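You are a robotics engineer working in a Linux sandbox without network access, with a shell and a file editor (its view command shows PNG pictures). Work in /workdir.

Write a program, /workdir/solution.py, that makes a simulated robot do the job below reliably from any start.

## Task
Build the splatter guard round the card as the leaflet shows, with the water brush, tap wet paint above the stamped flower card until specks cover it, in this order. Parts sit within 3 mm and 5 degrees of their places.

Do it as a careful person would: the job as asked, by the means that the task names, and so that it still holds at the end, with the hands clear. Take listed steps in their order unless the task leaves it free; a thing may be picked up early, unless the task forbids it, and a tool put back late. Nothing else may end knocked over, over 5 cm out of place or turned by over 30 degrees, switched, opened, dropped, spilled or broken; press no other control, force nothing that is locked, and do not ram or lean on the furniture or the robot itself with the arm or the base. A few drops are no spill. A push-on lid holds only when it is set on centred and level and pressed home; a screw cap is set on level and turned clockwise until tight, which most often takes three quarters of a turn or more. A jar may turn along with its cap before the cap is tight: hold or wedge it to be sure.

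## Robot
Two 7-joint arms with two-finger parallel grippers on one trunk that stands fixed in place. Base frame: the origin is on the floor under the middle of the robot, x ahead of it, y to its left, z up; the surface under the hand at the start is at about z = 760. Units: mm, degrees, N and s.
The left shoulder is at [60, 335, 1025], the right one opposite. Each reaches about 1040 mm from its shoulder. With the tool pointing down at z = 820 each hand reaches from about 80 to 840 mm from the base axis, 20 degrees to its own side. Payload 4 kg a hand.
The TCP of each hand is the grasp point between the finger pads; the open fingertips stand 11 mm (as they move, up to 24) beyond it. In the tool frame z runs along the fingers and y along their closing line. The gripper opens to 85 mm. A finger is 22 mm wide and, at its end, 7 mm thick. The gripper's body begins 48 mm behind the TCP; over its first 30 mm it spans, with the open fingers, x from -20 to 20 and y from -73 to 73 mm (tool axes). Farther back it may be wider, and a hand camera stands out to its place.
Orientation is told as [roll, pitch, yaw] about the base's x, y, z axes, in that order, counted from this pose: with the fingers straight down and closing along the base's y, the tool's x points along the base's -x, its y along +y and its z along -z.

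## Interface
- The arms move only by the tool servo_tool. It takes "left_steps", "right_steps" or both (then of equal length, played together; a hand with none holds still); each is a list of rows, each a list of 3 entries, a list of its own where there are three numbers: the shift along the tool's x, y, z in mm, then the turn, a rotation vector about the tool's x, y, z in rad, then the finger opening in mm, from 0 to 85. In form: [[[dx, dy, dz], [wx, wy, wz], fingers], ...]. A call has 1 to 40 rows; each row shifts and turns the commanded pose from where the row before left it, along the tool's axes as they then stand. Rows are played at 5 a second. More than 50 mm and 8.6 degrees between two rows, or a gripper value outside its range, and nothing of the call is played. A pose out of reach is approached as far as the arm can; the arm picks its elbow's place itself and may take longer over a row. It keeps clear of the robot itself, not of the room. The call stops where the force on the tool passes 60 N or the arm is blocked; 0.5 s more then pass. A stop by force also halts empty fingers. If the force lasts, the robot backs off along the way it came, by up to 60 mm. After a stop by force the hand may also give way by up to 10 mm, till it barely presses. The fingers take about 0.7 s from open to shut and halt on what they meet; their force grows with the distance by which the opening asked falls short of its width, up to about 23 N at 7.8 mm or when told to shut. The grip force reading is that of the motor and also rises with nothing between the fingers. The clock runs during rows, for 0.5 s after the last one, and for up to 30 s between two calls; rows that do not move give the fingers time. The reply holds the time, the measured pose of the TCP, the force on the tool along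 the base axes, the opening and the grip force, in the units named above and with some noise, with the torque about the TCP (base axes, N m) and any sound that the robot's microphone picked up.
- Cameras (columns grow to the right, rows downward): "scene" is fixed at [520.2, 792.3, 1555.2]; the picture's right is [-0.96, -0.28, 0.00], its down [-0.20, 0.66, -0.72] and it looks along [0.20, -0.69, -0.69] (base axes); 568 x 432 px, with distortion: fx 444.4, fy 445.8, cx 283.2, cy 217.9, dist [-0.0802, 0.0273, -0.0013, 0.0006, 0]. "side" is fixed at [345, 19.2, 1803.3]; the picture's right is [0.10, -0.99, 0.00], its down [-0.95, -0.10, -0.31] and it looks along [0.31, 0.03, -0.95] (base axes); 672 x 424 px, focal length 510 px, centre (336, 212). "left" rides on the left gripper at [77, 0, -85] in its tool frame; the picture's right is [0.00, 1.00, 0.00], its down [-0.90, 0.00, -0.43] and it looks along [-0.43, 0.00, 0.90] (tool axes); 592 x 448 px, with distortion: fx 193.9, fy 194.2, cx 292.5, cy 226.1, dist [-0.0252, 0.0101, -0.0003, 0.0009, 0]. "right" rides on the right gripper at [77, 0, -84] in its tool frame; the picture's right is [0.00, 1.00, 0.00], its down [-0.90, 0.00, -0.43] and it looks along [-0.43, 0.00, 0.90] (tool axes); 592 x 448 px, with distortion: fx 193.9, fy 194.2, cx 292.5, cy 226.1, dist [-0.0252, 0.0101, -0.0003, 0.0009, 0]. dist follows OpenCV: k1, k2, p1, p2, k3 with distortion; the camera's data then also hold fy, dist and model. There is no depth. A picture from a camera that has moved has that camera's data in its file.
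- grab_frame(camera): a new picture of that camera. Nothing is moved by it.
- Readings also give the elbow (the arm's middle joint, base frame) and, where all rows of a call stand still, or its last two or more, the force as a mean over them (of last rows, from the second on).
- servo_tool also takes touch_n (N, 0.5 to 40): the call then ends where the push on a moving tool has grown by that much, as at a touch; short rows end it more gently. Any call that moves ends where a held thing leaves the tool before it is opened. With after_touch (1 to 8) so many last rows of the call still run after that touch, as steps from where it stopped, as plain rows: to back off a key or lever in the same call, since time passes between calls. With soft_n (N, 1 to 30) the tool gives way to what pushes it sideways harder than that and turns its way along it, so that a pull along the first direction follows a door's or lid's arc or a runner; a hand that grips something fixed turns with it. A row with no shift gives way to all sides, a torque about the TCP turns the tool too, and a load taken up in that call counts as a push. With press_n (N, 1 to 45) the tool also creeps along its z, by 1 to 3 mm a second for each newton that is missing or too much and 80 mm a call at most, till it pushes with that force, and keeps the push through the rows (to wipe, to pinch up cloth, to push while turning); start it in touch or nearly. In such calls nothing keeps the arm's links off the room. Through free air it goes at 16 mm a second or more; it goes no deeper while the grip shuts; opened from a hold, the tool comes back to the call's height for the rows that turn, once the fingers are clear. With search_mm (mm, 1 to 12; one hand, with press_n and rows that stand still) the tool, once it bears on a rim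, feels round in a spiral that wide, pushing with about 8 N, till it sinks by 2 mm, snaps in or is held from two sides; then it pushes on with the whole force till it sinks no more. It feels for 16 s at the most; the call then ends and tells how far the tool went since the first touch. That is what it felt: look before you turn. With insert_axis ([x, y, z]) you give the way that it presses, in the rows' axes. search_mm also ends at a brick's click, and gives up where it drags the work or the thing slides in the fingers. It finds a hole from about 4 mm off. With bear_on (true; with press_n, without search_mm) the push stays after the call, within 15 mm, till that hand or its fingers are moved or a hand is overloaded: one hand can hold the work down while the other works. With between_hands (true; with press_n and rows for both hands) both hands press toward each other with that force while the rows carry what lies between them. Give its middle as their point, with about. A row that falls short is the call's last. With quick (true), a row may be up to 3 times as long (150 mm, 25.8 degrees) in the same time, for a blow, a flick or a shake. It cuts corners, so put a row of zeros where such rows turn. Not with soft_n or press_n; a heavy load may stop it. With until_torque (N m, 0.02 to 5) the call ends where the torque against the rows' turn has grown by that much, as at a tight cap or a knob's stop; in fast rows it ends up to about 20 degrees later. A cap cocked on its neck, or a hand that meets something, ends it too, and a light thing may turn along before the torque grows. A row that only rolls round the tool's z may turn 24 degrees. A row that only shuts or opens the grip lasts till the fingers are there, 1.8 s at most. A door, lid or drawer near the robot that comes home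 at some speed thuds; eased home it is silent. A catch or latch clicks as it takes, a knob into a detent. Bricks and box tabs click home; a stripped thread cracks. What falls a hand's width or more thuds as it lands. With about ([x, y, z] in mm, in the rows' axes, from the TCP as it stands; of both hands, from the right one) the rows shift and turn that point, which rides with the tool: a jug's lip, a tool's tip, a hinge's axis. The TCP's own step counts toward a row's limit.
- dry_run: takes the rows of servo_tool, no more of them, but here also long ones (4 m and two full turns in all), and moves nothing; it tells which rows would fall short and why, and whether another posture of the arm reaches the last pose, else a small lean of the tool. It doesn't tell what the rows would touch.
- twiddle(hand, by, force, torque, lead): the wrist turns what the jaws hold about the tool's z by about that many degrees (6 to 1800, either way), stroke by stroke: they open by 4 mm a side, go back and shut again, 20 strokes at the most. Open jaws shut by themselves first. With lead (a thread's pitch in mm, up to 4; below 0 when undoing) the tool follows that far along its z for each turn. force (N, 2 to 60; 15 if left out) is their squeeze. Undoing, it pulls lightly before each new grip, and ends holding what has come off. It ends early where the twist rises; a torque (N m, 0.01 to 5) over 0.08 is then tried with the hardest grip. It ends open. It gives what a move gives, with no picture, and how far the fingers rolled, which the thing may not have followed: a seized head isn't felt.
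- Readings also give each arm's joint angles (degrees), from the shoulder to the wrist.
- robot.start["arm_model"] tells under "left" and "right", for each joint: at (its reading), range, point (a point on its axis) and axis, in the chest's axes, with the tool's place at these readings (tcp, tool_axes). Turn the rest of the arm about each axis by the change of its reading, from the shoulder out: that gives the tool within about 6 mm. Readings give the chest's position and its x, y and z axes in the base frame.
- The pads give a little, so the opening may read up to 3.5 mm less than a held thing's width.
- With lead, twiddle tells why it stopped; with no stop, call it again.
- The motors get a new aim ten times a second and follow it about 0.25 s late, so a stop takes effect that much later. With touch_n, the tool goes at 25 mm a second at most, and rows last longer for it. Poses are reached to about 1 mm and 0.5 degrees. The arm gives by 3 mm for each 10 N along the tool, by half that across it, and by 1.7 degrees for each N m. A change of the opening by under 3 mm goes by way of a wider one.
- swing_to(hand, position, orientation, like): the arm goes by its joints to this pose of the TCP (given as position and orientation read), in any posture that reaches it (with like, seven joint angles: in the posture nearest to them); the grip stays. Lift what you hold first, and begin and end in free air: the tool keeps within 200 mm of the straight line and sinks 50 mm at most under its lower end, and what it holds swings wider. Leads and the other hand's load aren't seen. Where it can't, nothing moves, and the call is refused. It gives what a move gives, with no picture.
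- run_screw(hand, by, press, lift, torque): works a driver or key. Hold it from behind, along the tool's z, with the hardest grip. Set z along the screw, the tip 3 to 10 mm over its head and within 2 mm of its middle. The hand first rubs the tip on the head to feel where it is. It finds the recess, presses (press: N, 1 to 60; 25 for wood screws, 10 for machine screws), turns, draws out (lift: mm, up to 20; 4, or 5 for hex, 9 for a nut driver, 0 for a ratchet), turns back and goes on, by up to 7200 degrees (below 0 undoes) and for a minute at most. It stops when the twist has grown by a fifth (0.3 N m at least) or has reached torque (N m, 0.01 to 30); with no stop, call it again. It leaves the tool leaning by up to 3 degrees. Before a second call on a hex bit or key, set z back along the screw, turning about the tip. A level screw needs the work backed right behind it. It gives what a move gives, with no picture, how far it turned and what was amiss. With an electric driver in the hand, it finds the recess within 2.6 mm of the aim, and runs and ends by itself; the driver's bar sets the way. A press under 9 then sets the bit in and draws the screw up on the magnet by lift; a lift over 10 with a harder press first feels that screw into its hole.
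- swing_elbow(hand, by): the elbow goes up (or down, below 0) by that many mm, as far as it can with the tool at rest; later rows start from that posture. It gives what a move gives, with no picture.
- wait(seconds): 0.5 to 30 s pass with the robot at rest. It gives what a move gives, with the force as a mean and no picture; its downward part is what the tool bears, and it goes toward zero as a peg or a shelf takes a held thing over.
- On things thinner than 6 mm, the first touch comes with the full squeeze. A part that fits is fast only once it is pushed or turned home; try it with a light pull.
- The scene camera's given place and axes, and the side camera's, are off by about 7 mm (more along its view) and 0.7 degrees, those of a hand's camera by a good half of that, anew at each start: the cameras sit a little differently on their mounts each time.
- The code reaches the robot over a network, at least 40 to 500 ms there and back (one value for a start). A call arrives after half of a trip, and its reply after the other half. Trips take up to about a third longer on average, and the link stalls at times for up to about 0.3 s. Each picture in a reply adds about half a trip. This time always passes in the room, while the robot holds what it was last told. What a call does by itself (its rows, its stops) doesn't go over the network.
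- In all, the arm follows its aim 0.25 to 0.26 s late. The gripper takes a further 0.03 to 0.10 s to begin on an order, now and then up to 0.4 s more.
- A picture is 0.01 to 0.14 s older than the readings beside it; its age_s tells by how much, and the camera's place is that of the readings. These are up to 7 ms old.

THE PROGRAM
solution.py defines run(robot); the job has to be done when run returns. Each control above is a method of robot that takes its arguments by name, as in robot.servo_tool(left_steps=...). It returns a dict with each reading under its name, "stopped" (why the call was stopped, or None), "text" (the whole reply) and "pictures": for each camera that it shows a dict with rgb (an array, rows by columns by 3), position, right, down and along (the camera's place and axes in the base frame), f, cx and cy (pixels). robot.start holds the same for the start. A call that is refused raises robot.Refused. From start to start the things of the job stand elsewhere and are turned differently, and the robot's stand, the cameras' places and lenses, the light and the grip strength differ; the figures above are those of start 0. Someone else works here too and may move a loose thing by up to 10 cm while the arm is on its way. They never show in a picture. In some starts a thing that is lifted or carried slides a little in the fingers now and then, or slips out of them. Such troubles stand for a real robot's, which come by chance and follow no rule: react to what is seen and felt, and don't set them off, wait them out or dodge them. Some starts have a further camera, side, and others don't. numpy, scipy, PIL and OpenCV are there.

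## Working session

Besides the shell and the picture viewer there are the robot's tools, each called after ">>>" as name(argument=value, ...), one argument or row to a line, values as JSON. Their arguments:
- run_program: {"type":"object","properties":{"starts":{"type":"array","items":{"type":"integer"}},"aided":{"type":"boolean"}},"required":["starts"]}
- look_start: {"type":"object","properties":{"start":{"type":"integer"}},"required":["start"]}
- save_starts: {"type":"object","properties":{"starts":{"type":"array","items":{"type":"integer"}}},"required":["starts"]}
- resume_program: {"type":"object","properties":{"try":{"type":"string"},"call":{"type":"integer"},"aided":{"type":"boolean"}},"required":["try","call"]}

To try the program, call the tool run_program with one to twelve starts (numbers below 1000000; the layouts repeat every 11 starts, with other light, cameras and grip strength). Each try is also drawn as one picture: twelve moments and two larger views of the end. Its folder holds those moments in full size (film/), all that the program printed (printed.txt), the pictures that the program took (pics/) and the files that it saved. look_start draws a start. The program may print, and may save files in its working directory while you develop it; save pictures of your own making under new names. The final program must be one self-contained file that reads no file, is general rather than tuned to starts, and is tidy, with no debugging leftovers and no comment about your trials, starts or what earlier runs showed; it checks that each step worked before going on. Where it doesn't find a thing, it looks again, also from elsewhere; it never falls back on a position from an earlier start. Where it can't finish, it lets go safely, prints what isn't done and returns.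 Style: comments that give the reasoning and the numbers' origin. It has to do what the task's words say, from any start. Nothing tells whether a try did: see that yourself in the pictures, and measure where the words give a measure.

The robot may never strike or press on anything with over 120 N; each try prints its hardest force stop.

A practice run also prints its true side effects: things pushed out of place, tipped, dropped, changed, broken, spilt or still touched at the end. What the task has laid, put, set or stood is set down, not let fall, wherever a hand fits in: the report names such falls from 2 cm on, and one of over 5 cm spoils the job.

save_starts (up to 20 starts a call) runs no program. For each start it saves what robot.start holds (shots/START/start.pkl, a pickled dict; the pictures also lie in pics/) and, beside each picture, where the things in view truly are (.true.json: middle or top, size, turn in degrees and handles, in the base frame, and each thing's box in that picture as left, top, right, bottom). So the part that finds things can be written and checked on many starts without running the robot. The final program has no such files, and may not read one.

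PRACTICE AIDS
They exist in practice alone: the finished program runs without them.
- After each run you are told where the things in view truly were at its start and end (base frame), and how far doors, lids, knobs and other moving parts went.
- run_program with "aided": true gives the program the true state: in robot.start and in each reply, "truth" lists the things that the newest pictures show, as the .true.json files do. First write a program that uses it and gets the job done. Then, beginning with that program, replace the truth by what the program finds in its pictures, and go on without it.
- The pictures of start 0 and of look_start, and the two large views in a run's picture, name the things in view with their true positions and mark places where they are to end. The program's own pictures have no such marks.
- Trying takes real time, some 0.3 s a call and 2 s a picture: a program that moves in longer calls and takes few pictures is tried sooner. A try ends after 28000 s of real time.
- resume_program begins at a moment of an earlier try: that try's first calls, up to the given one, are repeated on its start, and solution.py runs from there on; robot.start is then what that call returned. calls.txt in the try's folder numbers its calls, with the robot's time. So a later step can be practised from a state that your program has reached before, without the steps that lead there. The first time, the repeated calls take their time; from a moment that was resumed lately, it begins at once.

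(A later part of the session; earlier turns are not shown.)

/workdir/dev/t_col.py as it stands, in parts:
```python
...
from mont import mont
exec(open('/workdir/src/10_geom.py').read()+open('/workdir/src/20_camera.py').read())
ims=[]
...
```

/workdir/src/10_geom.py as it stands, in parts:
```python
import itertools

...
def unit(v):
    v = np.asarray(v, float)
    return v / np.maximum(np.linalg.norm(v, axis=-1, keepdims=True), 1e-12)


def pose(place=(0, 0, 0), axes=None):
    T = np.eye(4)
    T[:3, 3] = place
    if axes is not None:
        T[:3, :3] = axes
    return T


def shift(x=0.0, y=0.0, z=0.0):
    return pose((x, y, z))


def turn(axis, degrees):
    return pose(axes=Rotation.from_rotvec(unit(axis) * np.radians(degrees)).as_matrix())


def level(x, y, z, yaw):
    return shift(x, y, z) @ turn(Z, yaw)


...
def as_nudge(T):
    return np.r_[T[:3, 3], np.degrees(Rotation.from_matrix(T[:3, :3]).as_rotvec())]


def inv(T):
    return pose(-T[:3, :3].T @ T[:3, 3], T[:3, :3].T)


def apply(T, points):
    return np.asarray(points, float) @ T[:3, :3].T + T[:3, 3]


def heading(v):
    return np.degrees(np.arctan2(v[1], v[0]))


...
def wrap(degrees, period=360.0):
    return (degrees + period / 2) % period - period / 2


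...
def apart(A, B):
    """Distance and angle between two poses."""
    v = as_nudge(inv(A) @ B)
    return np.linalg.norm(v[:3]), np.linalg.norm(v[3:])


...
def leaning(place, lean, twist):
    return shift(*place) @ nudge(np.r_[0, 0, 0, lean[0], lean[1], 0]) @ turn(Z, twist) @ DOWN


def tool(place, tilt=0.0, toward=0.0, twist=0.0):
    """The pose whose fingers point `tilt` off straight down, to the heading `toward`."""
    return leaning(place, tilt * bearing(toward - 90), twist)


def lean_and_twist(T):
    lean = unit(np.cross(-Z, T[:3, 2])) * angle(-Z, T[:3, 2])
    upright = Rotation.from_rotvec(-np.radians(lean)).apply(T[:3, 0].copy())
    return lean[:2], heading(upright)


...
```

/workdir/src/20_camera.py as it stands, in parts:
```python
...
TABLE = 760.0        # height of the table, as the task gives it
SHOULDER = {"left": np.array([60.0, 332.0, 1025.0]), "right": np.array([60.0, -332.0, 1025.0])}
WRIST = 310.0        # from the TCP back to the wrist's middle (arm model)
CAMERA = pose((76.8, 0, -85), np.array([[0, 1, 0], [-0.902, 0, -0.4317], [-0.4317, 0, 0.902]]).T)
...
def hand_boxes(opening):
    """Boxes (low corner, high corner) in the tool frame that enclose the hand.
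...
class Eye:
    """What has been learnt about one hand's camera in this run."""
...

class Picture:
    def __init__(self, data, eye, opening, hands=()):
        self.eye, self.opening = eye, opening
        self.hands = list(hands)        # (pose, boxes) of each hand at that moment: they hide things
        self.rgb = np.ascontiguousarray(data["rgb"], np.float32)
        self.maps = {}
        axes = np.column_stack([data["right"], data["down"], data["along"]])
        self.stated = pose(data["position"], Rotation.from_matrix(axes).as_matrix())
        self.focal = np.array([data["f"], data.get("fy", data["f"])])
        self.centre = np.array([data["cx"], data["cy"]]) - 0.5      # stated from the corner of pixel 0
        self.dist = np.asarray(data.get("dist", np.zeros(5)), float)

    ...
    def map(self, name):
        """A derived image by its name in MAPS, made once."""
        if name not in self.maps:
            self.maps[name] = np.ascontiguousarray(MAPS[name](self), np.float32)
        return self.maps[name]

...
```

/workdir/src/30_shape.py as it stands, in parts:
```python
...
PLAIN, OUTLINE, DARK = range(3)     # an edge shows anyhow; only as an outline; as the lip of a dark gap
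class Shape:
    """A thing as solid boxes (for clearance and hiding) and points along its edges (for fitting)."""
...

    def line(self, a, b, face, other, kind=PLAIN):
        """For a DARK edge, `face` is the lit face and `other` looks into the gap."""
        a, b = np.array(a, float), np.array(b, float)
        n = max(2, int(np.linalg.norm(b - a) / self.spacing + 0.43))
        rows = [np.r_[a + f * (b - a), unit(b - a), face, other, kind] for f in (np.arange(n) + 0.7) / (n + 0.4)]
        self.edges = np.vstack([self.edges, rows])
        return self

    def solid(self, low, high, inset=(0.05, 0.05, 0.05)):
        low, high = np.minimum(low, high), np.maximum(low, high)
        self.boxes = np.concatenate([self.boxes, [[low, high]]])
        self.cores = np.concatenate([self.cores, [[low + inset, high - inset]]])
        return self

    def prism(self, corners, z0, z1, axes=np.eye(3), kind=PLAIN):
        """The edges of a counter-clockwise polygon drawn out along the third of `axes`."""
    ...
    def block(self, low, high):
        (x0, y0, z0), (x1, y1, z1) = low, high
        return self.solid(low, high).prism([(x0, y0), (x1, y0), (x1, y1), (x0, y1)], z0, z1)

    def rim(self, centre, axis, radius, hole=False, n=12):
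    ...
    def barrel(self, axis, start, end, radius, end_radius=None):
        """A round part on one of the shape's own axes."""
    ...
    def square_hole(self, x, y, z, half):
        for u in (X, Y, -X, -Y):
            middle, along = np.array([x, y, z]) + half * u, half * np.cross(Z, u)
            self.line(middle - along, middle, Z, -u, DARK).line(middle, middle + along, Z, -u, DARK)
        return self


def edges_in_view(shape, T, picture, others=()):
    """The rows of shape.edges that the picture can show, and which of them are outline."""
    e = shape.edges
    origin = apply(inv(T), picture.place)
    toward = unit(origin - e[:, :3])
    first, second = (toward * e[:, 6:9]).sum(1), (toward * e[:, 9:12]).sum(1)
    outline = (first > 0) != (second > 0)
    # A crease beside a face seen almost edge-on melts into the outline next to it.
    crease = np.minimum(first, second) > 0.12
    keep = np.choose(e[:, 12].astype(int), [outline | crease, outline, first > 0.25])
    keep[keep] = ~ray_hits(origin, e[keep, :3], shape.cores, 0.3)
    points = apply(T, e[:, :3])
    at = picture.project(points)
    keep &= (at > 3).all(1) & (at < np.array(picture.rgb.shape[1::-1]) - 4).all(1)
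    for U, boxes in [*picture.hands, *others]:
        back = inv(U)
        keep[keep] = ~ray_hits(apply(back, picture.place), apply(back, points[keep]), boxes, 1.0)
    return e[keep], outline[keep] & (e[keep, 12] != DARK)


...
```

View /workdir/view/a.png

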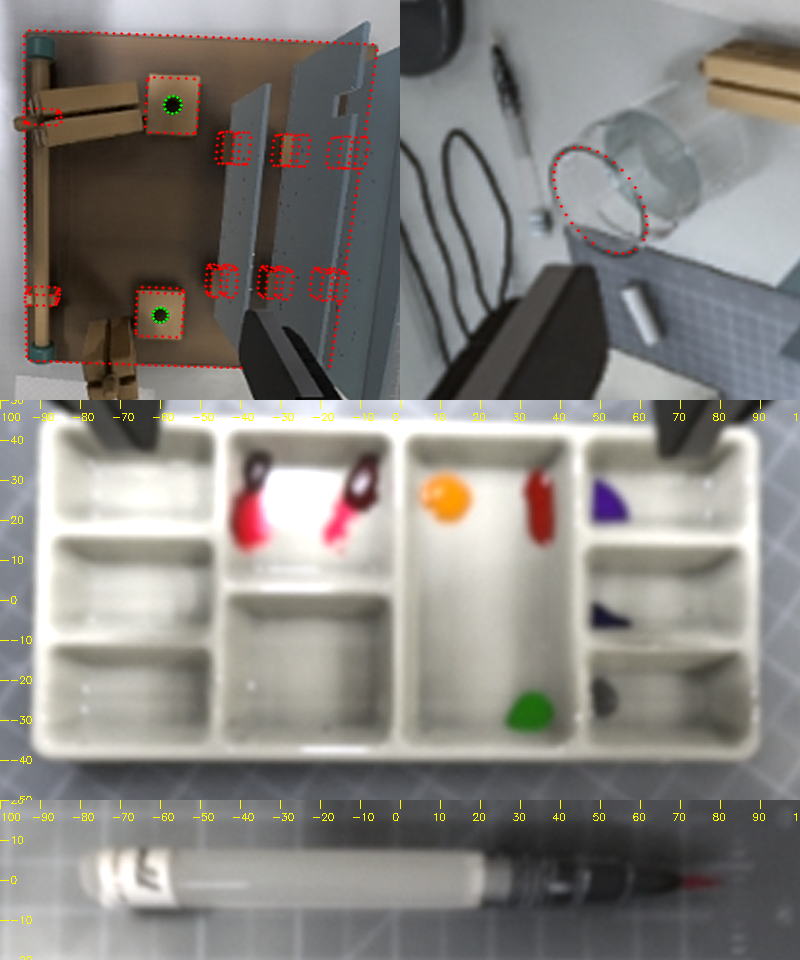

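```bash
cd /workdir; python3 - <<'E'
s=open('src/20_camera.py').read()
s=s.replace('''    def __init__(self, data, eye, opening, hands=()):''','''    def __init__(self, data, eye, opening, hands=(), stated=None):''')
s=s.replace('''        axes = np.column_stack([data["right"], data["down"], data["along"]])
        self.stated = pose(data["position"], Rotation.from_matrix(axes).as_matrix())
''','''        self.stated = stated_camera(data) if stated is None else stated
''')
s=s.replace('''class Picture:''','''def stated_camera(data):
    axes = np.column_stack([data["right"], data["down"], data["along"]])
    return pose(data["position"], Rotation.from_matrix(axes).as_matrix())


class Picture:''')
open('src/20_camera.py','w').write(s)
s=open('src/30_shape.py').read()
s=s.replace('''def edges_in_view(''','''def skin(boxes, spacing=6.0):
    """Points all over the faces of some boxes."""
    points = []
    for low, high in boxes:
        lines = [np.linspace(a, b, int(np.ceil((b - a) / spacing)) + 1) for a, b in zip(low, high)]
        for k in range(3):
            face = [line[[0, -1]] if i == k else line for i, line in enumerate(lines)]
            points.append(np.stack(np.meshgrid(*face), -1).reshape(-1, 3))
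    return np.unique(np.vstack(points).round(1), axis=0)


def edges_in_view(''')
s=s.replace('''    def line(self, a, b''','''    @functools.cached_property
    def skin(self):
        return skin(self.boxes)

    def line(self, a, b''')
open('src/30_shape.py','w').write(s)
s=open('src/10_geom.py').read()
open('src/10_geom.py','w').write(s.replace('import itertools','import functools\nimport itertools'))
E
cat > src/40_parts.py <<'E'

# ---------------------------------------------------------------- the things, as measured

MAT = TABLE + 3          # top of the cutting mat
BOARD_TOP = TABLE + 9
SPAN = 80.0              # from the rail's middle to each post


def post_shape():
    """28 square and 60 tall, a 3.6 groove down each side, a square tenon below, a pin on top."""
    s, half, lip = Shape("post", "wood", 4), 14, 1.8
    for u, v in ((X, Y), (Y, -X), (-X, -Y), (-Y, X)):
        s.solid(lip * (u + v) - 30 * Z, half * (u + v) + 29.4 * Z)
        s.line(half * (u + v) - 30 * Z, half * (u + v) + 28 * Z, u, v)
        for a, b in ((u, v), (v, u)):
            s.line(half * a + lip * b - 30 * Z, half * a + lip * b + 28 * Z, a, -b, DARK)
            for z, up, out, gap in ((-30, -Z, half, lip), (29.6, Z, 13.7, 2.2)):      # the top edges are chamfered
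                s.line(out * a + gap * b + z * Z, out * (a + b) + z * Z, up, a)
                s.line(6 * a + gap * b + z * Z, half * a + gap * b + z * Z, up, -b, DARK)
    return s.solid((-5, -5, -30), (5, 5, 30)).block((-4.9, -4.9, -40), (4.9, 4.9, -30)).barrel(Z, 30, 39, 4).barrel(Z, 39, 43, 4, 3)


def board_shape():
    """The parts board: two post holders, slotted blocks for three panels, two cradles for the rod."""
    s = Shape("board", "wood", 7).block((-115, -115, -9), (115, 115, 0))
    for side in (1, -1):
        s.block((70 * side - 16, -34, 0), (70 * side + 16, -2, 12)).rim([70 * side, -18, 12], Z, 5.4, hole=True)
        s.solid((60 * side - 4, -111, 0), (60 * side + 4, -90, 18), (1, 1, 5))
        for y in (100, 62, 24):
            s.solid((45 * side - 10, y - 9, 0), (45 * side + 10, y + 9, 14))
    return s


def long_panel_shape():
    """208 by 73; at +x a tongue that passes over the rail, near -x the notch for the rod."""
    outline = [(-104, -36.5), (96, -36.5), (96, -21.5), (104, -21.5), (104, 36.5),
               (-68, 36.5), (-68, 22.5), (-82, 22.5), (-82, 36.5), (-104, 36.5)]
    s = Shape("long panel", "any", 5).prism(outline, -1.5, 1.5, (X, Z, Y))
    return s.solid((-104, -1.5, -36.5), (96, 1.5, 22.5)).solid((-68, -1.5, -21.5), (104, 1.5, 36.5)).solid((-104, -1.5, 22), (-82, 1.5, 36.5))


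# The rail's frame is the guard's: on its top face, x away from the card, y along it.
RAIL = Shape("rail", "teal", 5).block((-14, -97, -14), (14, 97, 0)).square_hole(0, SPAN, 0, 5.1).square_hole(0, -SPAN, 0, 5.1)
POST = post_shape()
SHORT = Shape("short panel", "any", 4).block((-74.5, -1.5, -29.5), (74.5, 1.5, 29.5))
LONG = long_panel_shape()
BRACE = Shape("brace", "wood", 5).block((-97, -12, -5), (97, 12, 5))
for end, face in itertools.product((SPAN, -SPAN), (Z, -Z)):
    BRACE.rim(end * X + 5 * face, face, 4.25, hole=True)
ROD = Shape("rod", "any", 5).barrel(X, -92, 92, 5).barrel(X, 92, 104, 9).barrel(X, -104, -92, 9)
for end in (X, -X):
    ROD.rim(103.5 * end, end, 8.5).rim(92 * end, -end, 8.5)
BRUSH = Shape("brush", "any", 4).barrel(X, -52, 62, 6.5).barrel(X, 62, 80, 6.5, 5).barrel(X, 80, 95, 5, 2).rim(-52 * X, -X, 5.5)
BOARD = board_shape()
CARD = Shape("card", "any", 6).block((-108, -44.5, -0.4), (108, 44.5, 0))
PALETTE = Shape("palette", "any", 5).block((-85.5, -40.5, -16), (85.5, 40.5, 0))
JAR = Shape("jar", "any", 5).rim([0, 0, 82], Z, 29.6, n=36).solid((-35, -20, 0), (35, 20, 82)).solid((-20, -35, 0), (20, 35, 82)).solid((-29, -29, 0), (29, 29, 82))
# The leaflet stands just behind the rail and leans back by 17 degrees.
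LEAFLET = Shape("leaflet", "any", 5).solid((0, -135, 0), (1, 295, 292))
BEHIND_RAIL = shift(23, 0, -14) @ turn(Y, 17)

# Where the leaflet has the parts, in the rail's frame.
PLACES = {
    "left post": shift(0, SPAN, 30),
    "right post": shift(0, -SPAN, 30),
    "back": level(0, 0, 29.5, 90),
    "left side": shift(-110.3, SPAN, 22.5),
    "right side": shift(-110.3, -SPAN, 22.5),
    "top": level(0, 0, 65, 90),
    "bar": level(-185.3, 0, 50, 90),
}

E
cat > src/50_arms.py <<'E'

# ---------------------------------------------------------------- moving the arms

HOLD = None                 # in a list of waypoints: a row that stands still
REST = [HOLD, HOLD]         # lets the arm come to rest, so that its reading fits the next picture
OTHER = {"left": "right", "right": "left"}
UPPER_ARM, FOREARM = 421.0, 314.0       # from the arm model


def middle_twist(hand, T):
    """The twist that has the last joint mid-range: the forearm's heading, elbow a little outward."""
    return heading(T[:3, 3] - WRIST * T[:3, 2] - SHOULDER[hand]) + (-20 if hand == "left" else 20)


def strain(hand, T):
    """How awkward a tool pose is for the arm: about 0 if easy, over 1 near a joint's end."""
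    wrist = T[:3, 3] - WRIST * T[:3, 2] - SHOULDER[hand]
    d = np.linalg.norm(wrist)
    if not 270 < d < 728 or wrist[0] < 60:
        return 100.0
    along = (UPPER_ARM ** 2 - FOREARM ** 2 + d ** 2) / (2 * d)
    w = wrist / d
    up = unit(Z - w * w[2])
    swing = np.radians([-50, -25, 0, 25, 50])[:, None]
    elbow = along * w + np.sqrt(UPPER_ARM ** 2 - along ** 2) * (np.cos(swing) * up + np.sin(swing) * np.cross(w, up))
    bend = np.degrees(np.arccos(np.clip(unit(wrist - elbow) @ T[:3, 2], -1, 1))).min()     # joint 6 ends at 117
    twist = abs(wrap(lean_and_twist(T)[1] - middle_twist(hand, T)))                           # joint 7 at 175
    ends = np.array([(d - 620) / 95, (400 - d) / 105, (bend - 70) / 40, (twist - 50) / 105])
    return float(np.maximum(ends, 0).max() ** 3)


class Arms:
    """Turns lists of waypoints into servo rows. A waypoint is a pose, a finger opening or HOLD."""

    def __init__(self, robot):
        self.robot, self.last = robot, robot.start
        self.eyes = {hand: Eye() for hand in OTHER}
        self.aim = {hand: self.measured(hand) for hand in OTHER}
        self.order = {hand: min(85.0, self.opening(hand)) for hand in OTHER}
        self.twist = {hand: self.unwound(hand, self.aim[hand]) for hand in OTHER}

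    def measured(self, hand):
        axes = Rotation.from_euler("xyz", self.last[hand + "_orientation"], degrees=True).as_matrix()
        return pose(self.last[hand + "_position"], axes @ np.diag([-1.0, 1.0, -1.0]))

    def opening(self, hand):
        return max(float(self.last[hand + "_gripper_width"]), 0.0)

    def force(self, hand):
        return np.array(self.last[hand + "_force"], float)

    @staticmethod
    def unwound(hand, T):
        middle = middle_twist(hand, T)
        return middle + wrap(lean_and_twist(T)[1] - middle)

    def rows(self, hand, way, step=45.0, swing=8.0):
        """Rows of at most `step` mm and `swing` degrees, and the aim, twist and opening they end with."""
        T, twist, opening, rows = self.aim[hand], self.twist[hand], self.order[hand], []
        for goal in way:
            if np.ndim(goal) == 0:
                opening = opening if goal is HOLD else float(goal)
                rows.append([[0, 0, 0], [0, 0, 0], opening])
                continue
            (lean, now), (new_lean, new) = lean_and_twist(T), lean_and_twist(goal)
            now = twist + wrap(now - twist)
            twist = now + wrap(new - now) if abs(wrap(new - now)) < 12 else self.unwound(hand, goal)
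            n = int(np.ceil(max(apart(T, goal)[0] / step, np.hypot(np.linalg.norm(new_lean - lean), twist - now) / swing, 1)))
            while True:
                between = [leaning(T[:3, 3] + f * (goal - T)[:3, 3], lean + f * (new_lean - lean), now + f * (twist - now))
                           for f in np.arange(n + 1) / n]
                steps = np.array([as_nudge(inv(a) @ b) for a, b in zip(between, between[1:])])
                if np.linalg.norm(steps[:, 3:], axis=1).max() <= swing + 0.3:
                    break
                n += 1
            rows += [[s[:3].tolist(), np.radians(s[3:]).tolist(), opening] for s in steps]
            T = goal
        return rows, T, twist, opening

    def reaches(self, hand, way):
        """Ask the robot whether it can follow the waypoints."""
        rows = self.rows(hand, [w for w in way if np.ndim(w)], 150, 25)[0][:40]
        try:
            return "fall short" not in self.robot.dry_run(**{hand + "_steps": rows})["text"]
        except self.robot.Refused:
            return True

    def go_both(self, ways, step=45.0, swing=8.0, **options):
        """Play the hands' waypoints together; returns why they were stopped, or None."""
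        plans = {}
        for hand, way in ways.items():
            plans[hand], self.aim[hand], self.twist[hand], self.order[hand] = self.rows(hand, way, step, swing)
        count = max(map(len, plans.values()))
        for hand, rows in plans.items():
            rows += [[[0, 0, 0], [0, 0, 0], self.order[hand]]] * (count - len(rows))
        for first in range(0, count, 40):
            self.last = self.robot.servo_tool(**{h + "_steps": rows[first:first + 40] for h, rows in plans.items()}, **options)
            if self.last["stopped"]:
                break
        if self.last["stopped"] or "press_n" in options or "soft_n" in options or "out of reach" in self.last["text"]:
            for hand in plans:
                self.resync(hand)
        return self.last["stopped"]

    def go(self, hand, *way, **options):
        return self.go_both({hand: way}, **options)

    def resync(self, hand):
        """Count the next steps from where the tool is, not from where it was sent."""
        self.aim[hand] = self.measured(hand)
        twist = self.twist[hand] + wrap(lean_and_twist(self.aim[hand])[1] - self.twist[hand])
        self.twist[hand] = twist if abs(twist - self.twist[hand]) < 20 else self.unwound(hand, self.aim[hand])
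        return self.aim[hand]

    def step(self, hand, by, *after, **options):
        return self.go(hand, shift(*by) @ self.aim[hand], *after, **options)

    def touch(self, hand, by, newtons, speed=6.0):
        """Move until something pushes back; a stop comes 0.25 s late, so the speed sets the overshoot."""
        return self.step(hand, by, step=speed / 5, touch_n=newtons) is not None

    def look(self, hand):
        data = self.robot.grab_frame(camera=hand)["pictures"][hand]
        hands = [(self.measured(h), hand_boxes(self.opening(h))[:10 if h == hand else None]) for h in OTHER]
        return Picture(data, self.eyes[hand], self.opening(hand), hands, self.measured(hand) @ CAMERA)


def viewing(target, distance, tilt=0.0, toward=0.0, twist=0.0):
    """The tool pose with this lean and twist whose camera looks at the target from that far."""
    T = tool((0, 0, 0), tilt, toward, twist)
    return shift(*(target - apply(T @ CAMERA, [0, 0, distance]))) @ T


def gap(T, boxes, points):
    """The least distance from the points to boxes that stand at pose T; below 0 where one is inside."""
    local = apply(inv(T), points)
    local = local[((local > boxes[:, 0].min(0) - 40) & (local < boxes[:, 1].max(0) + 40)).all(1)].astype(np.float32)
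    least = 40.0
    for low, high in boxes.astype(np.float32):
        out = np.maximum(low - local, local - high)
        out = out[(out[:, 0] < least) & (out[:, 1] < least) & (out[:, 2] < least)]
        if len(out):
            least = min(least, (np.linalg.norm(np.maximum(out, 0), axis=1) + np.minimum(out.max(1), 0)).min())
    return float(least)


def lowest(T, boxes):
    return float((T[2, 3] + np.minimum(boxes[:, 0] * T[2, :3], boxes[:, 1] * T[2, :3]).sum(1)).min())

E
cat > dev/devkit.py <<'E'

# ==== development only ====
import pickle, time, os
np.set_printoptions(precision=2, suppress=True, linewidth=200)
_LOG = open('log.txt', 'w', buffering=1)
def log(*a):
    print(*[np.round(x, 2) if isinstance(x, float) else x for x in a], file=_LOG)
def brief(T):
    return f"{np.round(T[:3,3],1)} rpy{np.round(Rotation.from_matrix(T[:3,:3]).as_euler('xyz',degrees=True),1)}"
class Spy:
    """logs calls, keeps pictures and the newest truth"""
    def __init__(s, robot):
        s.r, s.start, s.Refused, s.n, s.truth = robot, robot.start, robot.Refused, 0, robot.start.get('truth')
        s.read = robot.start; s.c0 = time.process_time()
    def __getattr__(s, name):
        def call(**kw):
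            cpu = time.process_time() - s.c0
            r = getattr(s.r, name)(**kw); s.n += 1
            s.truth = r.get('truth', s.truth)
            if 't' in r:
                s.read = r
                hs = [h for h in OTHER if h + '_steps' in kw or kw.get('hand') == h] or ['left']
                extra = {k: v for k, v in r.items() if not k.startswith(('left_', 'right_', 'chest', 'left joints', 'right joints')) and k not in ('text', 't', 'truth', 'pictures') and v}
                log(f"#{s.n} t{r['t']}", name if name != 'servo_tool' else '', *[f"{h[0].upper()}{len(kw.get(h+'_steps',[]))} {r[h+'_position']} F{r[h+'_force']} w{r[h+'_gripper_width']}" + (f" q{np.round(r[h+'_joint angles']).astype(int).tolist()}" if len(kw.get(h+'_steps',[]))>7 and 'touch_n' not in kw else '') for h in hs], {k: (np.round(v,2).tolist()) for k, v in kw.items() if 'steps' not in k and k!='hand'} or '', extra or '', f'cpu{cpu:.1f}' if cpu > 1 else '')
            elif name == 'grab_frame':
                pickle.dump(dict(r, read={k: v for k, v in s.read.items() if k not in ('pictures', 'truth')}), open(f'p{s.n:03d}.pkl', 'wb'))
                log(f"#{s.n} pic {kw['camera']}", f'cpu{cpu:.1f}' if cpu > 1 else '')
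            elif 'fall short' in r['text']: log(f'#{s.n}', r['text'])
            s.c0 = time.process_time()
            return r
        return call
    def true(s, word):
        return [(t['centre'], t.get('yaw'), t.get('tilt'), t.get('foot_top_z'), t.get('now')) for t in s.truth or [] if word in t['name']]
E
```

```text
(no output)
```

```bash
cd /workdir; ls . src dev runs; cat src/10_geom.py
```

```text
.:
dev
pics
runs
shots
solution.py
src
start0
view

dev:
base0.py
cam0.py
common.py
devkit.py
lib1.py
mont.py
mot1.py
t_cal.py
t_cal2.py
t_col.py
t_dim.py
t_dim2.py
t_z.py
truths.py

runs:
002_start8
003_start8
005_start8
006_start8
007_start1
007_start10

src:
10_geom.py
20_camera.py
30_shape.py
40_parts.py
50_arms.py
import functools
import itertools

import cv2
import numpy as np
from scipy import ndimage, optimize
from scipy.spatial.transform import Rotation

# ---------------------------------------------------------------- geometry
# Lengths are mm, angles degrees, poses 4 x 4 matrices in the base frame.

X, Y, Z = np.eye(3)


class Trouble(Exception):
    """A step did not work out; the text tells which."""


def unit(v):
    v = np.asarray(v, float)
    return v / np.maximum(np.linalg.norm(v, axis=-1, keepdims=True), 1e-12)


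def pose(place=(0, 0, 0), axes=None):
    T = np.eye(4)
    T[:3, 3] = place
    if axes is not None:
        T[:3, :3] = axes
    return T


def shift(x=0.0, y=0.0, z=0.0):
    return pose((x, y, z))


def turn(axis, degrees):
    return pose(axes=Rotation.from_rotvec(unit(axis) * np.radians(degrees)).as_matrix())


def level(x, y, z, yaw):
    return shift(x, y, z) @ turn(Z, yaw)


def nudge(v):
    """The small motion with shift v[:3] and rotation vector v[3:] (degrees)."""
    return pose(v[:3], Rotation.from_rotvec(np.radians(v[3:6])).as_matrix())


def as_nudge(T):
    return np.r_[T[:3, 3], np.degrees(Rotation.from_matrix(T[:3, :3]).as_rotvec())]


def inv(T):
    return pose(-T[:3, :3].T @ T[:3, 3], T[:3, :3].T)


def apply(T, points):
    return np.asarray(points, float) @ T[:3, :3].T + T[:3, 3]


def heading(v):
    return np.degrees(np.arctan2(v[1], v[0]))


def bearing(degrees):
    return np.array([np.cos(np.radians(degrees)), np.sin(np.radians(degrees)), 0.0])


def wrap(degrees, period=360.0):
    return (degrees + period / 2) % period - period / 2


def angle(a, b):
    return np.degrees(np.arccos(np.clip(unit(a) @ unit(b), -1, 1)))


def apart(A, B):
    """Distance and angle between two poses."""
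    v = as_nudge(inv(A) @ B)
    return np.linalg.norm(v[:3]), np.linalg.norm(v[3:])


# A tool pose is told by its lean from straight down and its twist about the
# upright. Twist 0 has the camera on the far side, which is the middle of the
# last joint's range; moves that keep the twist continuous never wind it up.
DOWN = pose(axes=np.diag([1.0, -1.0, -1.0]))


def leaning(place, lean, twist):
    return shift(*place) @ nudge(np.r_[0, 0, 0, lean[0], lean[1], 0]) @ turn(Z, twist) @ DOWN


def tool(place, tilt=0.0, toward=0.0, twist=0.0):
    """The pose whose fingers point `tilt` off straight down, to the heading `toward`."""
    return leaning(place, tilt * bearing(toward - 90), twist)


def lean_and_twist(T):
    lean = unit(np.cross(-Z, T[:3, 2])) * angle(-Z, T[:3, 2])
    upright = Rotation.from_rotvec(-np.radians(lean)).apply(T[:3, 0].copy())
    return lean[:2], heading(upright)


def jaws(place, along, closing):
    """The tool pose with the fingers along one direction, closing along another."""
    z = unit(along)
    y = unit(closing - z * (z @ closing))
    return pose(place, np.column_stack([np.cross(y, z), y, z]))
```

```bash
cd /workdir; cat src/20_camera.py
```

```text
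# ---------------------------------------------------------------- the hand's shape

TABLE = 760.0        # height of the table, as the task gives it
SHOULDER = {"left": np.array([60.0, 332.0, 1025.0]), "right": np.array([60.0, -332.0, 1025.0])}
WRIST = 310.0        # from the TCP back to the wrist's middle (arm model)
CAMERA = pose((76.8, 0, -85), np.array([[0, 1, 0], [-0.902, 0, -0.4317], [-0.4317, 0, 0.902]]).T)


def fingertip(opening):
    """How far the fingertips stand beyond the TCP: they swing on an arc from 11 to 24."""
    return float(np.interp(opening, [0, 28, 45, 59, 72, 85], [24.3, 23.5, 21.8, 19.3, 15.8, 11.0]))


def hand_boxes(opening):
    """Boxes (low corner, high corner) in the tool frame that enclose the hand.

    Pads and body follow the task's figures, the rest the hand's outline in
    the other hand's camera. The first two boxes are the pads.
    """
    g, t = opening / 2, fingertip(opening)
    knuckle = 63 + 0.3 * g
    side = [((-11, g, t - 38), (11, g + 7, t)),
            ((-11, g + 7, t - 40), (11, g + 12.5, t - 7)),
            ((-17, g, t - 60), (17, g + 33, t - 38)),
            ((-20, g * 0.4, t - 72), (20, min(g + 53, knuckle), t - 52))]
    boxes = []
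    for (x0, y0, z0), (x1, y1, z1) in side:
        boxes += [((x0, y0, z0), (x1, y1, z1)), ((x0, -y1, z0), (x1, -y0, z1))]
    boxes += [((-20, -knuckle, -100), (20, knuckle, -48)),
              ((-38, -38, -240), (38, 38, -80)),
              ((-47, -47, -355), (47, 47, -240)),
              ((-56, -16, -125), (-35, 16, -78)),
              ((35, -48, -180), (86, 48, -128)),
              ((60, -16, -120), (100, 16, -79))]
    return np.array(boxes, float)


def ray_hits(origin, points, boxes, short=0.0):
    """Which lines of sight from origin to the points enter a box over `short` before they end."""
    d = points - origin
    length = np.linalg.norm(d, axis=-1)
    enter, leave = -np.inf, np.inf
    for k in range(3):
        rate = 1 / np.where(np.abs(d[:, k]) < 1e-9, 1e-9, d[:, k])
        a, b = np.outer(boxes[:, 0, k] - origin[k], rate), np.outer(boxes[:, 1, k] - origin[k], rate)
        enter, leave = np.maximum(enter, np.minimum(a, b)), np.minimum(leave, np.maximum(a, b))
    return ((enter < leave) & (leave > 0) & (enter * length < length - short)).any(0)


# ---------------------------------------------------------------- pictures

class Eye:
    """What has been learnt about one hand's camera in this run."""

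    def __init__(self):
        self.mount = np.eye(4)      # from its stated place to its true one
        self.gain = np.ones(3, np.float32)      # undoes its colour cast
        self.hand_masks = {}

    def balance(self, pictures):
        """Table and mat are grey and fill most of these pictures, so their median is the cast."""
        logs = np.concatenate([np.log(p.rgb[::4, ::4].reshape(-1, 3) + 1) for p in pictures])
        logs = logs[(logs.min(1) > np.log(70)) & (logs.max(1) < np.log(235))]
        tint = logs - logs.mean(1, keepdims=True)
        cast = np.median(tint, 0)
        cast = np.median(tint[np.linalg.norm(tint - cast, axis=1) < 0.1], 0)
        self.gain = np.exp(-cast).astype(np.float32)


def stated_camera(data):
    axes = np.column_stack([data["right"], data["down"], data["along"]])
    return pose(data["position"], Rotation.from_matrix(axes).as_matrix())


class Picture:
    def __init__(self, data, eye, opening, hands=(), stated=None):
        self.eye, self.opening = eye, opening
        self.hands = list(hands)        # (pose, boxes) of each hand at that moment: they hide things
        self.rgb = np.ascontiguousarray(data["rgb"], np.float32)
        self.maps = {}
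        self.stated = stated_camera(data) if stated is None else stated
        self.focal = np.array([data["f"], data.get("fy", data["f"])])
        self.centre = np.array([data["cx"], data["cy"]]) - 0.5      # stated from the corner of pixel 0
        self.dist = np.asarray(data.get("dist", np.zeros(5)), float)

    @property
    def camera(self):
        return self.stated @ self.eye.mount

    @property
    def place(self):
        return self.camera[:3, 3]

    def distort(self, x, y):
        k1, k2, p1, p2, k3 = self.dist
        r = np.minimum(x * x + y * y, 6.0)
        return np.stack([x * k + 2 * p1 * x * y + p2 * (r + 2 * x * x),
                         y * k + 2 * p2 * x * y + p1 * (r + 2 * y * y)], -1)

    def project(self, points, camera=None):
        p = apply(inv(self.camera if camera is None else camera), points)
        depth = np.maximum(p[..., 2], 1.0)
        x, y = np.clip(p[..., 0] / depth, -4, 4), np.clip(p[..., 1] / depth, -4, 4)
        return self.distort(x, y) * self.focal + self.centre

    def rays(self, pixels, camera=None):
        want = (np.asarray(pixels, float) - self.centre) / self.focal
        xy = want.copy()
        for _ in range(5):
            xy += want - self.distort(xy[..., 0], xy[..., 1])
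        axes = (self.camera if camera is None else camera)[:3, :3]
        return unit(np.concatenate([xy, np.ones_like(xy[..., :1])], -1)) @ axes.T

    def map(self, name):
        """A derived image by its name in MAPS, made once."""
        if name not in self.maps:
            self.maps[name] = np.ascontiguousarray(MAPS[name](self), np.float32)
        return self.maps[name]

    def hand_mask(self):
        """The pixels that the camera's own hand may cover."""
        key = round(self.opening / 2)
        if key not in self.eye.hand_masks:
            rows, cols = self.rgb.shape[:2]
            grid = np.stack(np.meshgrid(np.arange(0.5, cols, 2), np.arange(0.5, rows, 2)), -1)
            camera = CAMERA @ self.eye.mount
            far = camera[:3, 3] + 400 * self.rays(grid.reshape(-1, 2), camera)
            boxes = hand_boxes(self.opening)[:10] + np.array([[-1.5], [1.5]])
            mask = ray_hits(camera[:3, 3], far, boxes).reshape(grid.shape[:2]).astype(np.uint8)
            self.eye.hand_masks[key] = cv2.resize(mask, (cols, rows), interpolation=cv2.INTER_NEAREST) > 0
        return self.eye.hand_masks[key]

    def shows(self, pixels):
        """Which pixels lie in the picture and clear of the hand."""
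        rows, cols = self.rgb.shape[:2]
        u, v = np.rint(pixels[..., 0]).astype(int), np.rint(pixels[..., 1]).astype(int)
        inside = (u > 1) & (v > 1) & (u < cols - 2) & (v < rows - 2)
        return inside & ~self.hand_mask()[np.clip(v, 0, rows - 1), np.clip(u, 0, cols - 1)]


def ramp(value, low, high):
    return np.clip((value - low) / (high - low), 0, 1)


# Colours are told by log ratios, which shade and exposure hardly change.
# warm (red over blue): wood and board 0.5 to 0.9, card 0.2, table 0, panels about -0.2.
# green (over the mean of red and blue): rail and knobs over 0.2, pink paint far below 0.
MAPS = {
    "balanced": lambda p: p.rgb * p.eye.gain,
    "log": lambda p: np.log(cv2.GaussianBlur(p.map("balanced"), (0, 0), 0.7) + 6),
    "light": lambda p: p.map("log").mean(2),
    "warm": lambda p: p.map("log") @ np.float32([1, 0, -1]),
    "green": lambda p: p.map("log") @ np.float32([-0.5, 1, -0.5]),
    "channels": lambda p: cv2.GaussianBlur(p.map("balanced"), (0, 0), 0.5) @ np.float32(
        [[0.3, 0.9, -0.6], [0.5, 0, 1.2], [0.2, -0.9, -0.6]]),
    "wood": lambda p: ramp(p.map("warm"), 0.25, 0.45) * ramp(p.map("green"), 0.3, 0.2) * ramp(p.map("green"), -0.15, -0.05),
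    "teal": lambda p: ramp(p.map("green") - 0.5 * p.map("warm"), 0.2, 0.33) * ramp(p.map("green"), 0.08, 0.14),
    "any": lambda p: np.ones(p.rgb.shape[:2]),
}


def sample(image, pixels, how=cv2.INTER_LINEAR):
    """The image's values at any array of pixel places."""
    flat = np.asarray(pixels, np.float32).reshape(-1, 2)
    padded = np.zeros((len(flat) // 1024 + 1, 1024, 2), np.float32)     # remap takes maps under 32767 a side
    padded.reshape(-1, 2)[:len(flat)] = flat
    out = cv2.remap(image, padded, None, how, borderMode=cv2.BORDER_REPLICATE)
    return out.reshape(-1, *image.shape[2:])[:len(flat)].reshape(*np.shape(pixels)[:-1], *image.shape[2:])


def plane_grid(xs, ys, z):
    return np.stack(np.meshgrid(xs, ys, [z], indexing="ij"), -1)[:, :, 0]


def meet(origins, rays, weights):
    """The points nearest to bundles of rays; the arrays run over views, then points."""
    across = (np.eye(3) - rays[..., :, None] * rays[..., None, :]) * weights[..., None, None]
    pull = (across @ origins[:, None, :, None]).sum(0)
    return np.linalg.solve(across.sum(0) + 1e-9 * np.eye(3), pull)[..., 0]


# ---------------------------------------------------------------- camera calibration
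# A hand camera sits some 4 mm off its stated place, and the joints of the
# guard have under 1 mm of play. The mount is found by asking that marks on the
# table, seen from several sides, stay in one place.

def track_marks(pictures, marks, reach, unique):
    """Match a level patch round each mark from the first picture into the others."""
    half = 12 if unique else 8
    patch = plane_grid(np.arange(-half, half + 1), np.arange(-half, half + 1), 0)
    span = np.arange(-half - reach, half + reach + 1)
    window = plane_grid(span, span, 0)
    pixels = np.zeros((len(pictures), len(marks), 2))
    seen = np.zeros(pixels.shape[:2], bool)
    pixels[0], seen[0] = pictures[0].project(marks), True
    templates = sample(pictures[0].rgb.mean(2), pictures[0].project(marks[:, None, None] + patch), cv2.INTER_CUBIC)
    for k, picture in enumerate(pictures[1:], 1):
        at = picture.project(marks[:, None, None] + window)
        windows = sample(picture.rgb.mean(2), at, cv2.INTER_CUBIC)
        clear = picture.shows(at[:, reach:-reach:4, reach:-reach:4]).all((1, 2))
        offsets = np.zeros_like(marks)
        for i in np.flatnonzero(clear):
            c = cv2.matchTemplate(windows[i], templates[i], cv2.TM_CCOEFF_NORMED)
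            a, b = np.unravel_index(c.argmax(), c.shape)
            if c[a, b] < 0.8 or not (0 < a < 2 * reach and 0 < b < 2 * reach):
                continue
            if unique:      # the mat's grid repeats, so a wide search needs a peak that stands alone
                rest = c.copy()
                rest[max(a - 4, 0):a + 5, max(b - 4, 0):b + 5] = -1
                if 1 - rest.max() < 1.5 * (1 - c[a, b]) + 0.03:
                    continue
            n = c[a - 1:a + 2, b - 1:b + 2].astype(float)
            mixed = (n[0, 0] + n[2, 2] - n[0, 2] - n[2, 0]) / 4
            bend = -np.array([[n[0, 1] - 2 * n[1, 1] + n[2, 1], mixed], [mixed, n[1, 0] - 2 * n[1, 1] + n[1, 2]]])
            if np.linalg.eigvalsh(bend)[0] > 0.012:
                step = np.linalg.solve(bend, [(n[2, 1] - n[0, 1]) / 2, (n[1, 2] - n[1, 0]) / 2])
                offsets[i, :2], seen[k, i] = np.array([a, b]) - reach + step, True
        pixels[k] = picture.project(marks + offsets)
    keep = seen.sum(0) >= 3
    return pixels[:, keep], seen[:, keep]


def calibrate(pictures, middle):
    """Set the camera's mount; returns the number of marks that agree and their misfit in pixels."""
    eye = pictures[0].eye
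    span = np.arange(-220, 221)
    grid = plane_grid(middle[0] + span, middle[1] + span, TABLE + 3)
    at = pictures[0].project(grid)
    views = sum(p.shows(p.project(grid[::4, ::4])).astype(np.uint8) for p in pictures)
    usable = pictures[0].shows(at) & (cv2.resize(views, grid.shape[1::-1]) >= 3)
    usable = cv2.erode(usable.astype(np.uint8), np.ones((21, 21), np.uint8))
    plan = cv2.GaussianBlur(np.sqrt(sample(pictures[0].rgb.mean(2), at)), (0, 0), 1.2)
    corners = cv2.goodFeaturesToTrack(plan, 400, 0.002, 9, mask=usable, blockSize=7)
    if corners is None:
        return 0, np.inf
    corners = corners[:, 0].astype(int)
    marks = grid[corners[:, 1], corners[:, 0]]

    def misfit(v):
        cameras = [p.stated @ nudge(v) for p in pictures]
        rays = np.array([r @ c[:3, :3].T for r, c in zip(own_rays, cameras)])
        points = meet(np.array([c[:3, 3] for c in cameras]), rays, seen.astype(float))
        return (np.array([p.project(points, c) for p, c in zip(pictures, cameras)]) - pixels) * seen[..., None]

    v = np.zeros(6)
    spread = np.array([3, 3, 7, 0.3, 0.3, 0.3])      # the stated size of the mount's error
    for reach, unique, scale in ((24, True, 1.0), (4, False, 0.3), (2, False, 0.2)):
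        eye.mount = nudge(v)
        pixels, seen = track_marks(pictures, marks, reach, unique)
        if seen.shape[1] < 4:
            return 0, np.inf
        own_rays = [p.rays(q, np.eye(4)) for p, q in zip(pictures, pixels)]
        for loss in ("soft_l1", "cauchy"):
            v = optimize.least_squares(lambda v: np.r_[misfit(v)[seen].ravel(), scale * v / spread],
                                       v, loss=loss, f_scale=scale, x_scale=spread, max_nfev=25).x
    eye.mount = nudge(v)
    eye.hand_masks.clear()
    worst = np.linalg.norm(misfit(v), axis=2).max(0)
    return int((worst < 0.7).sum()), float(np.median(worst))
```

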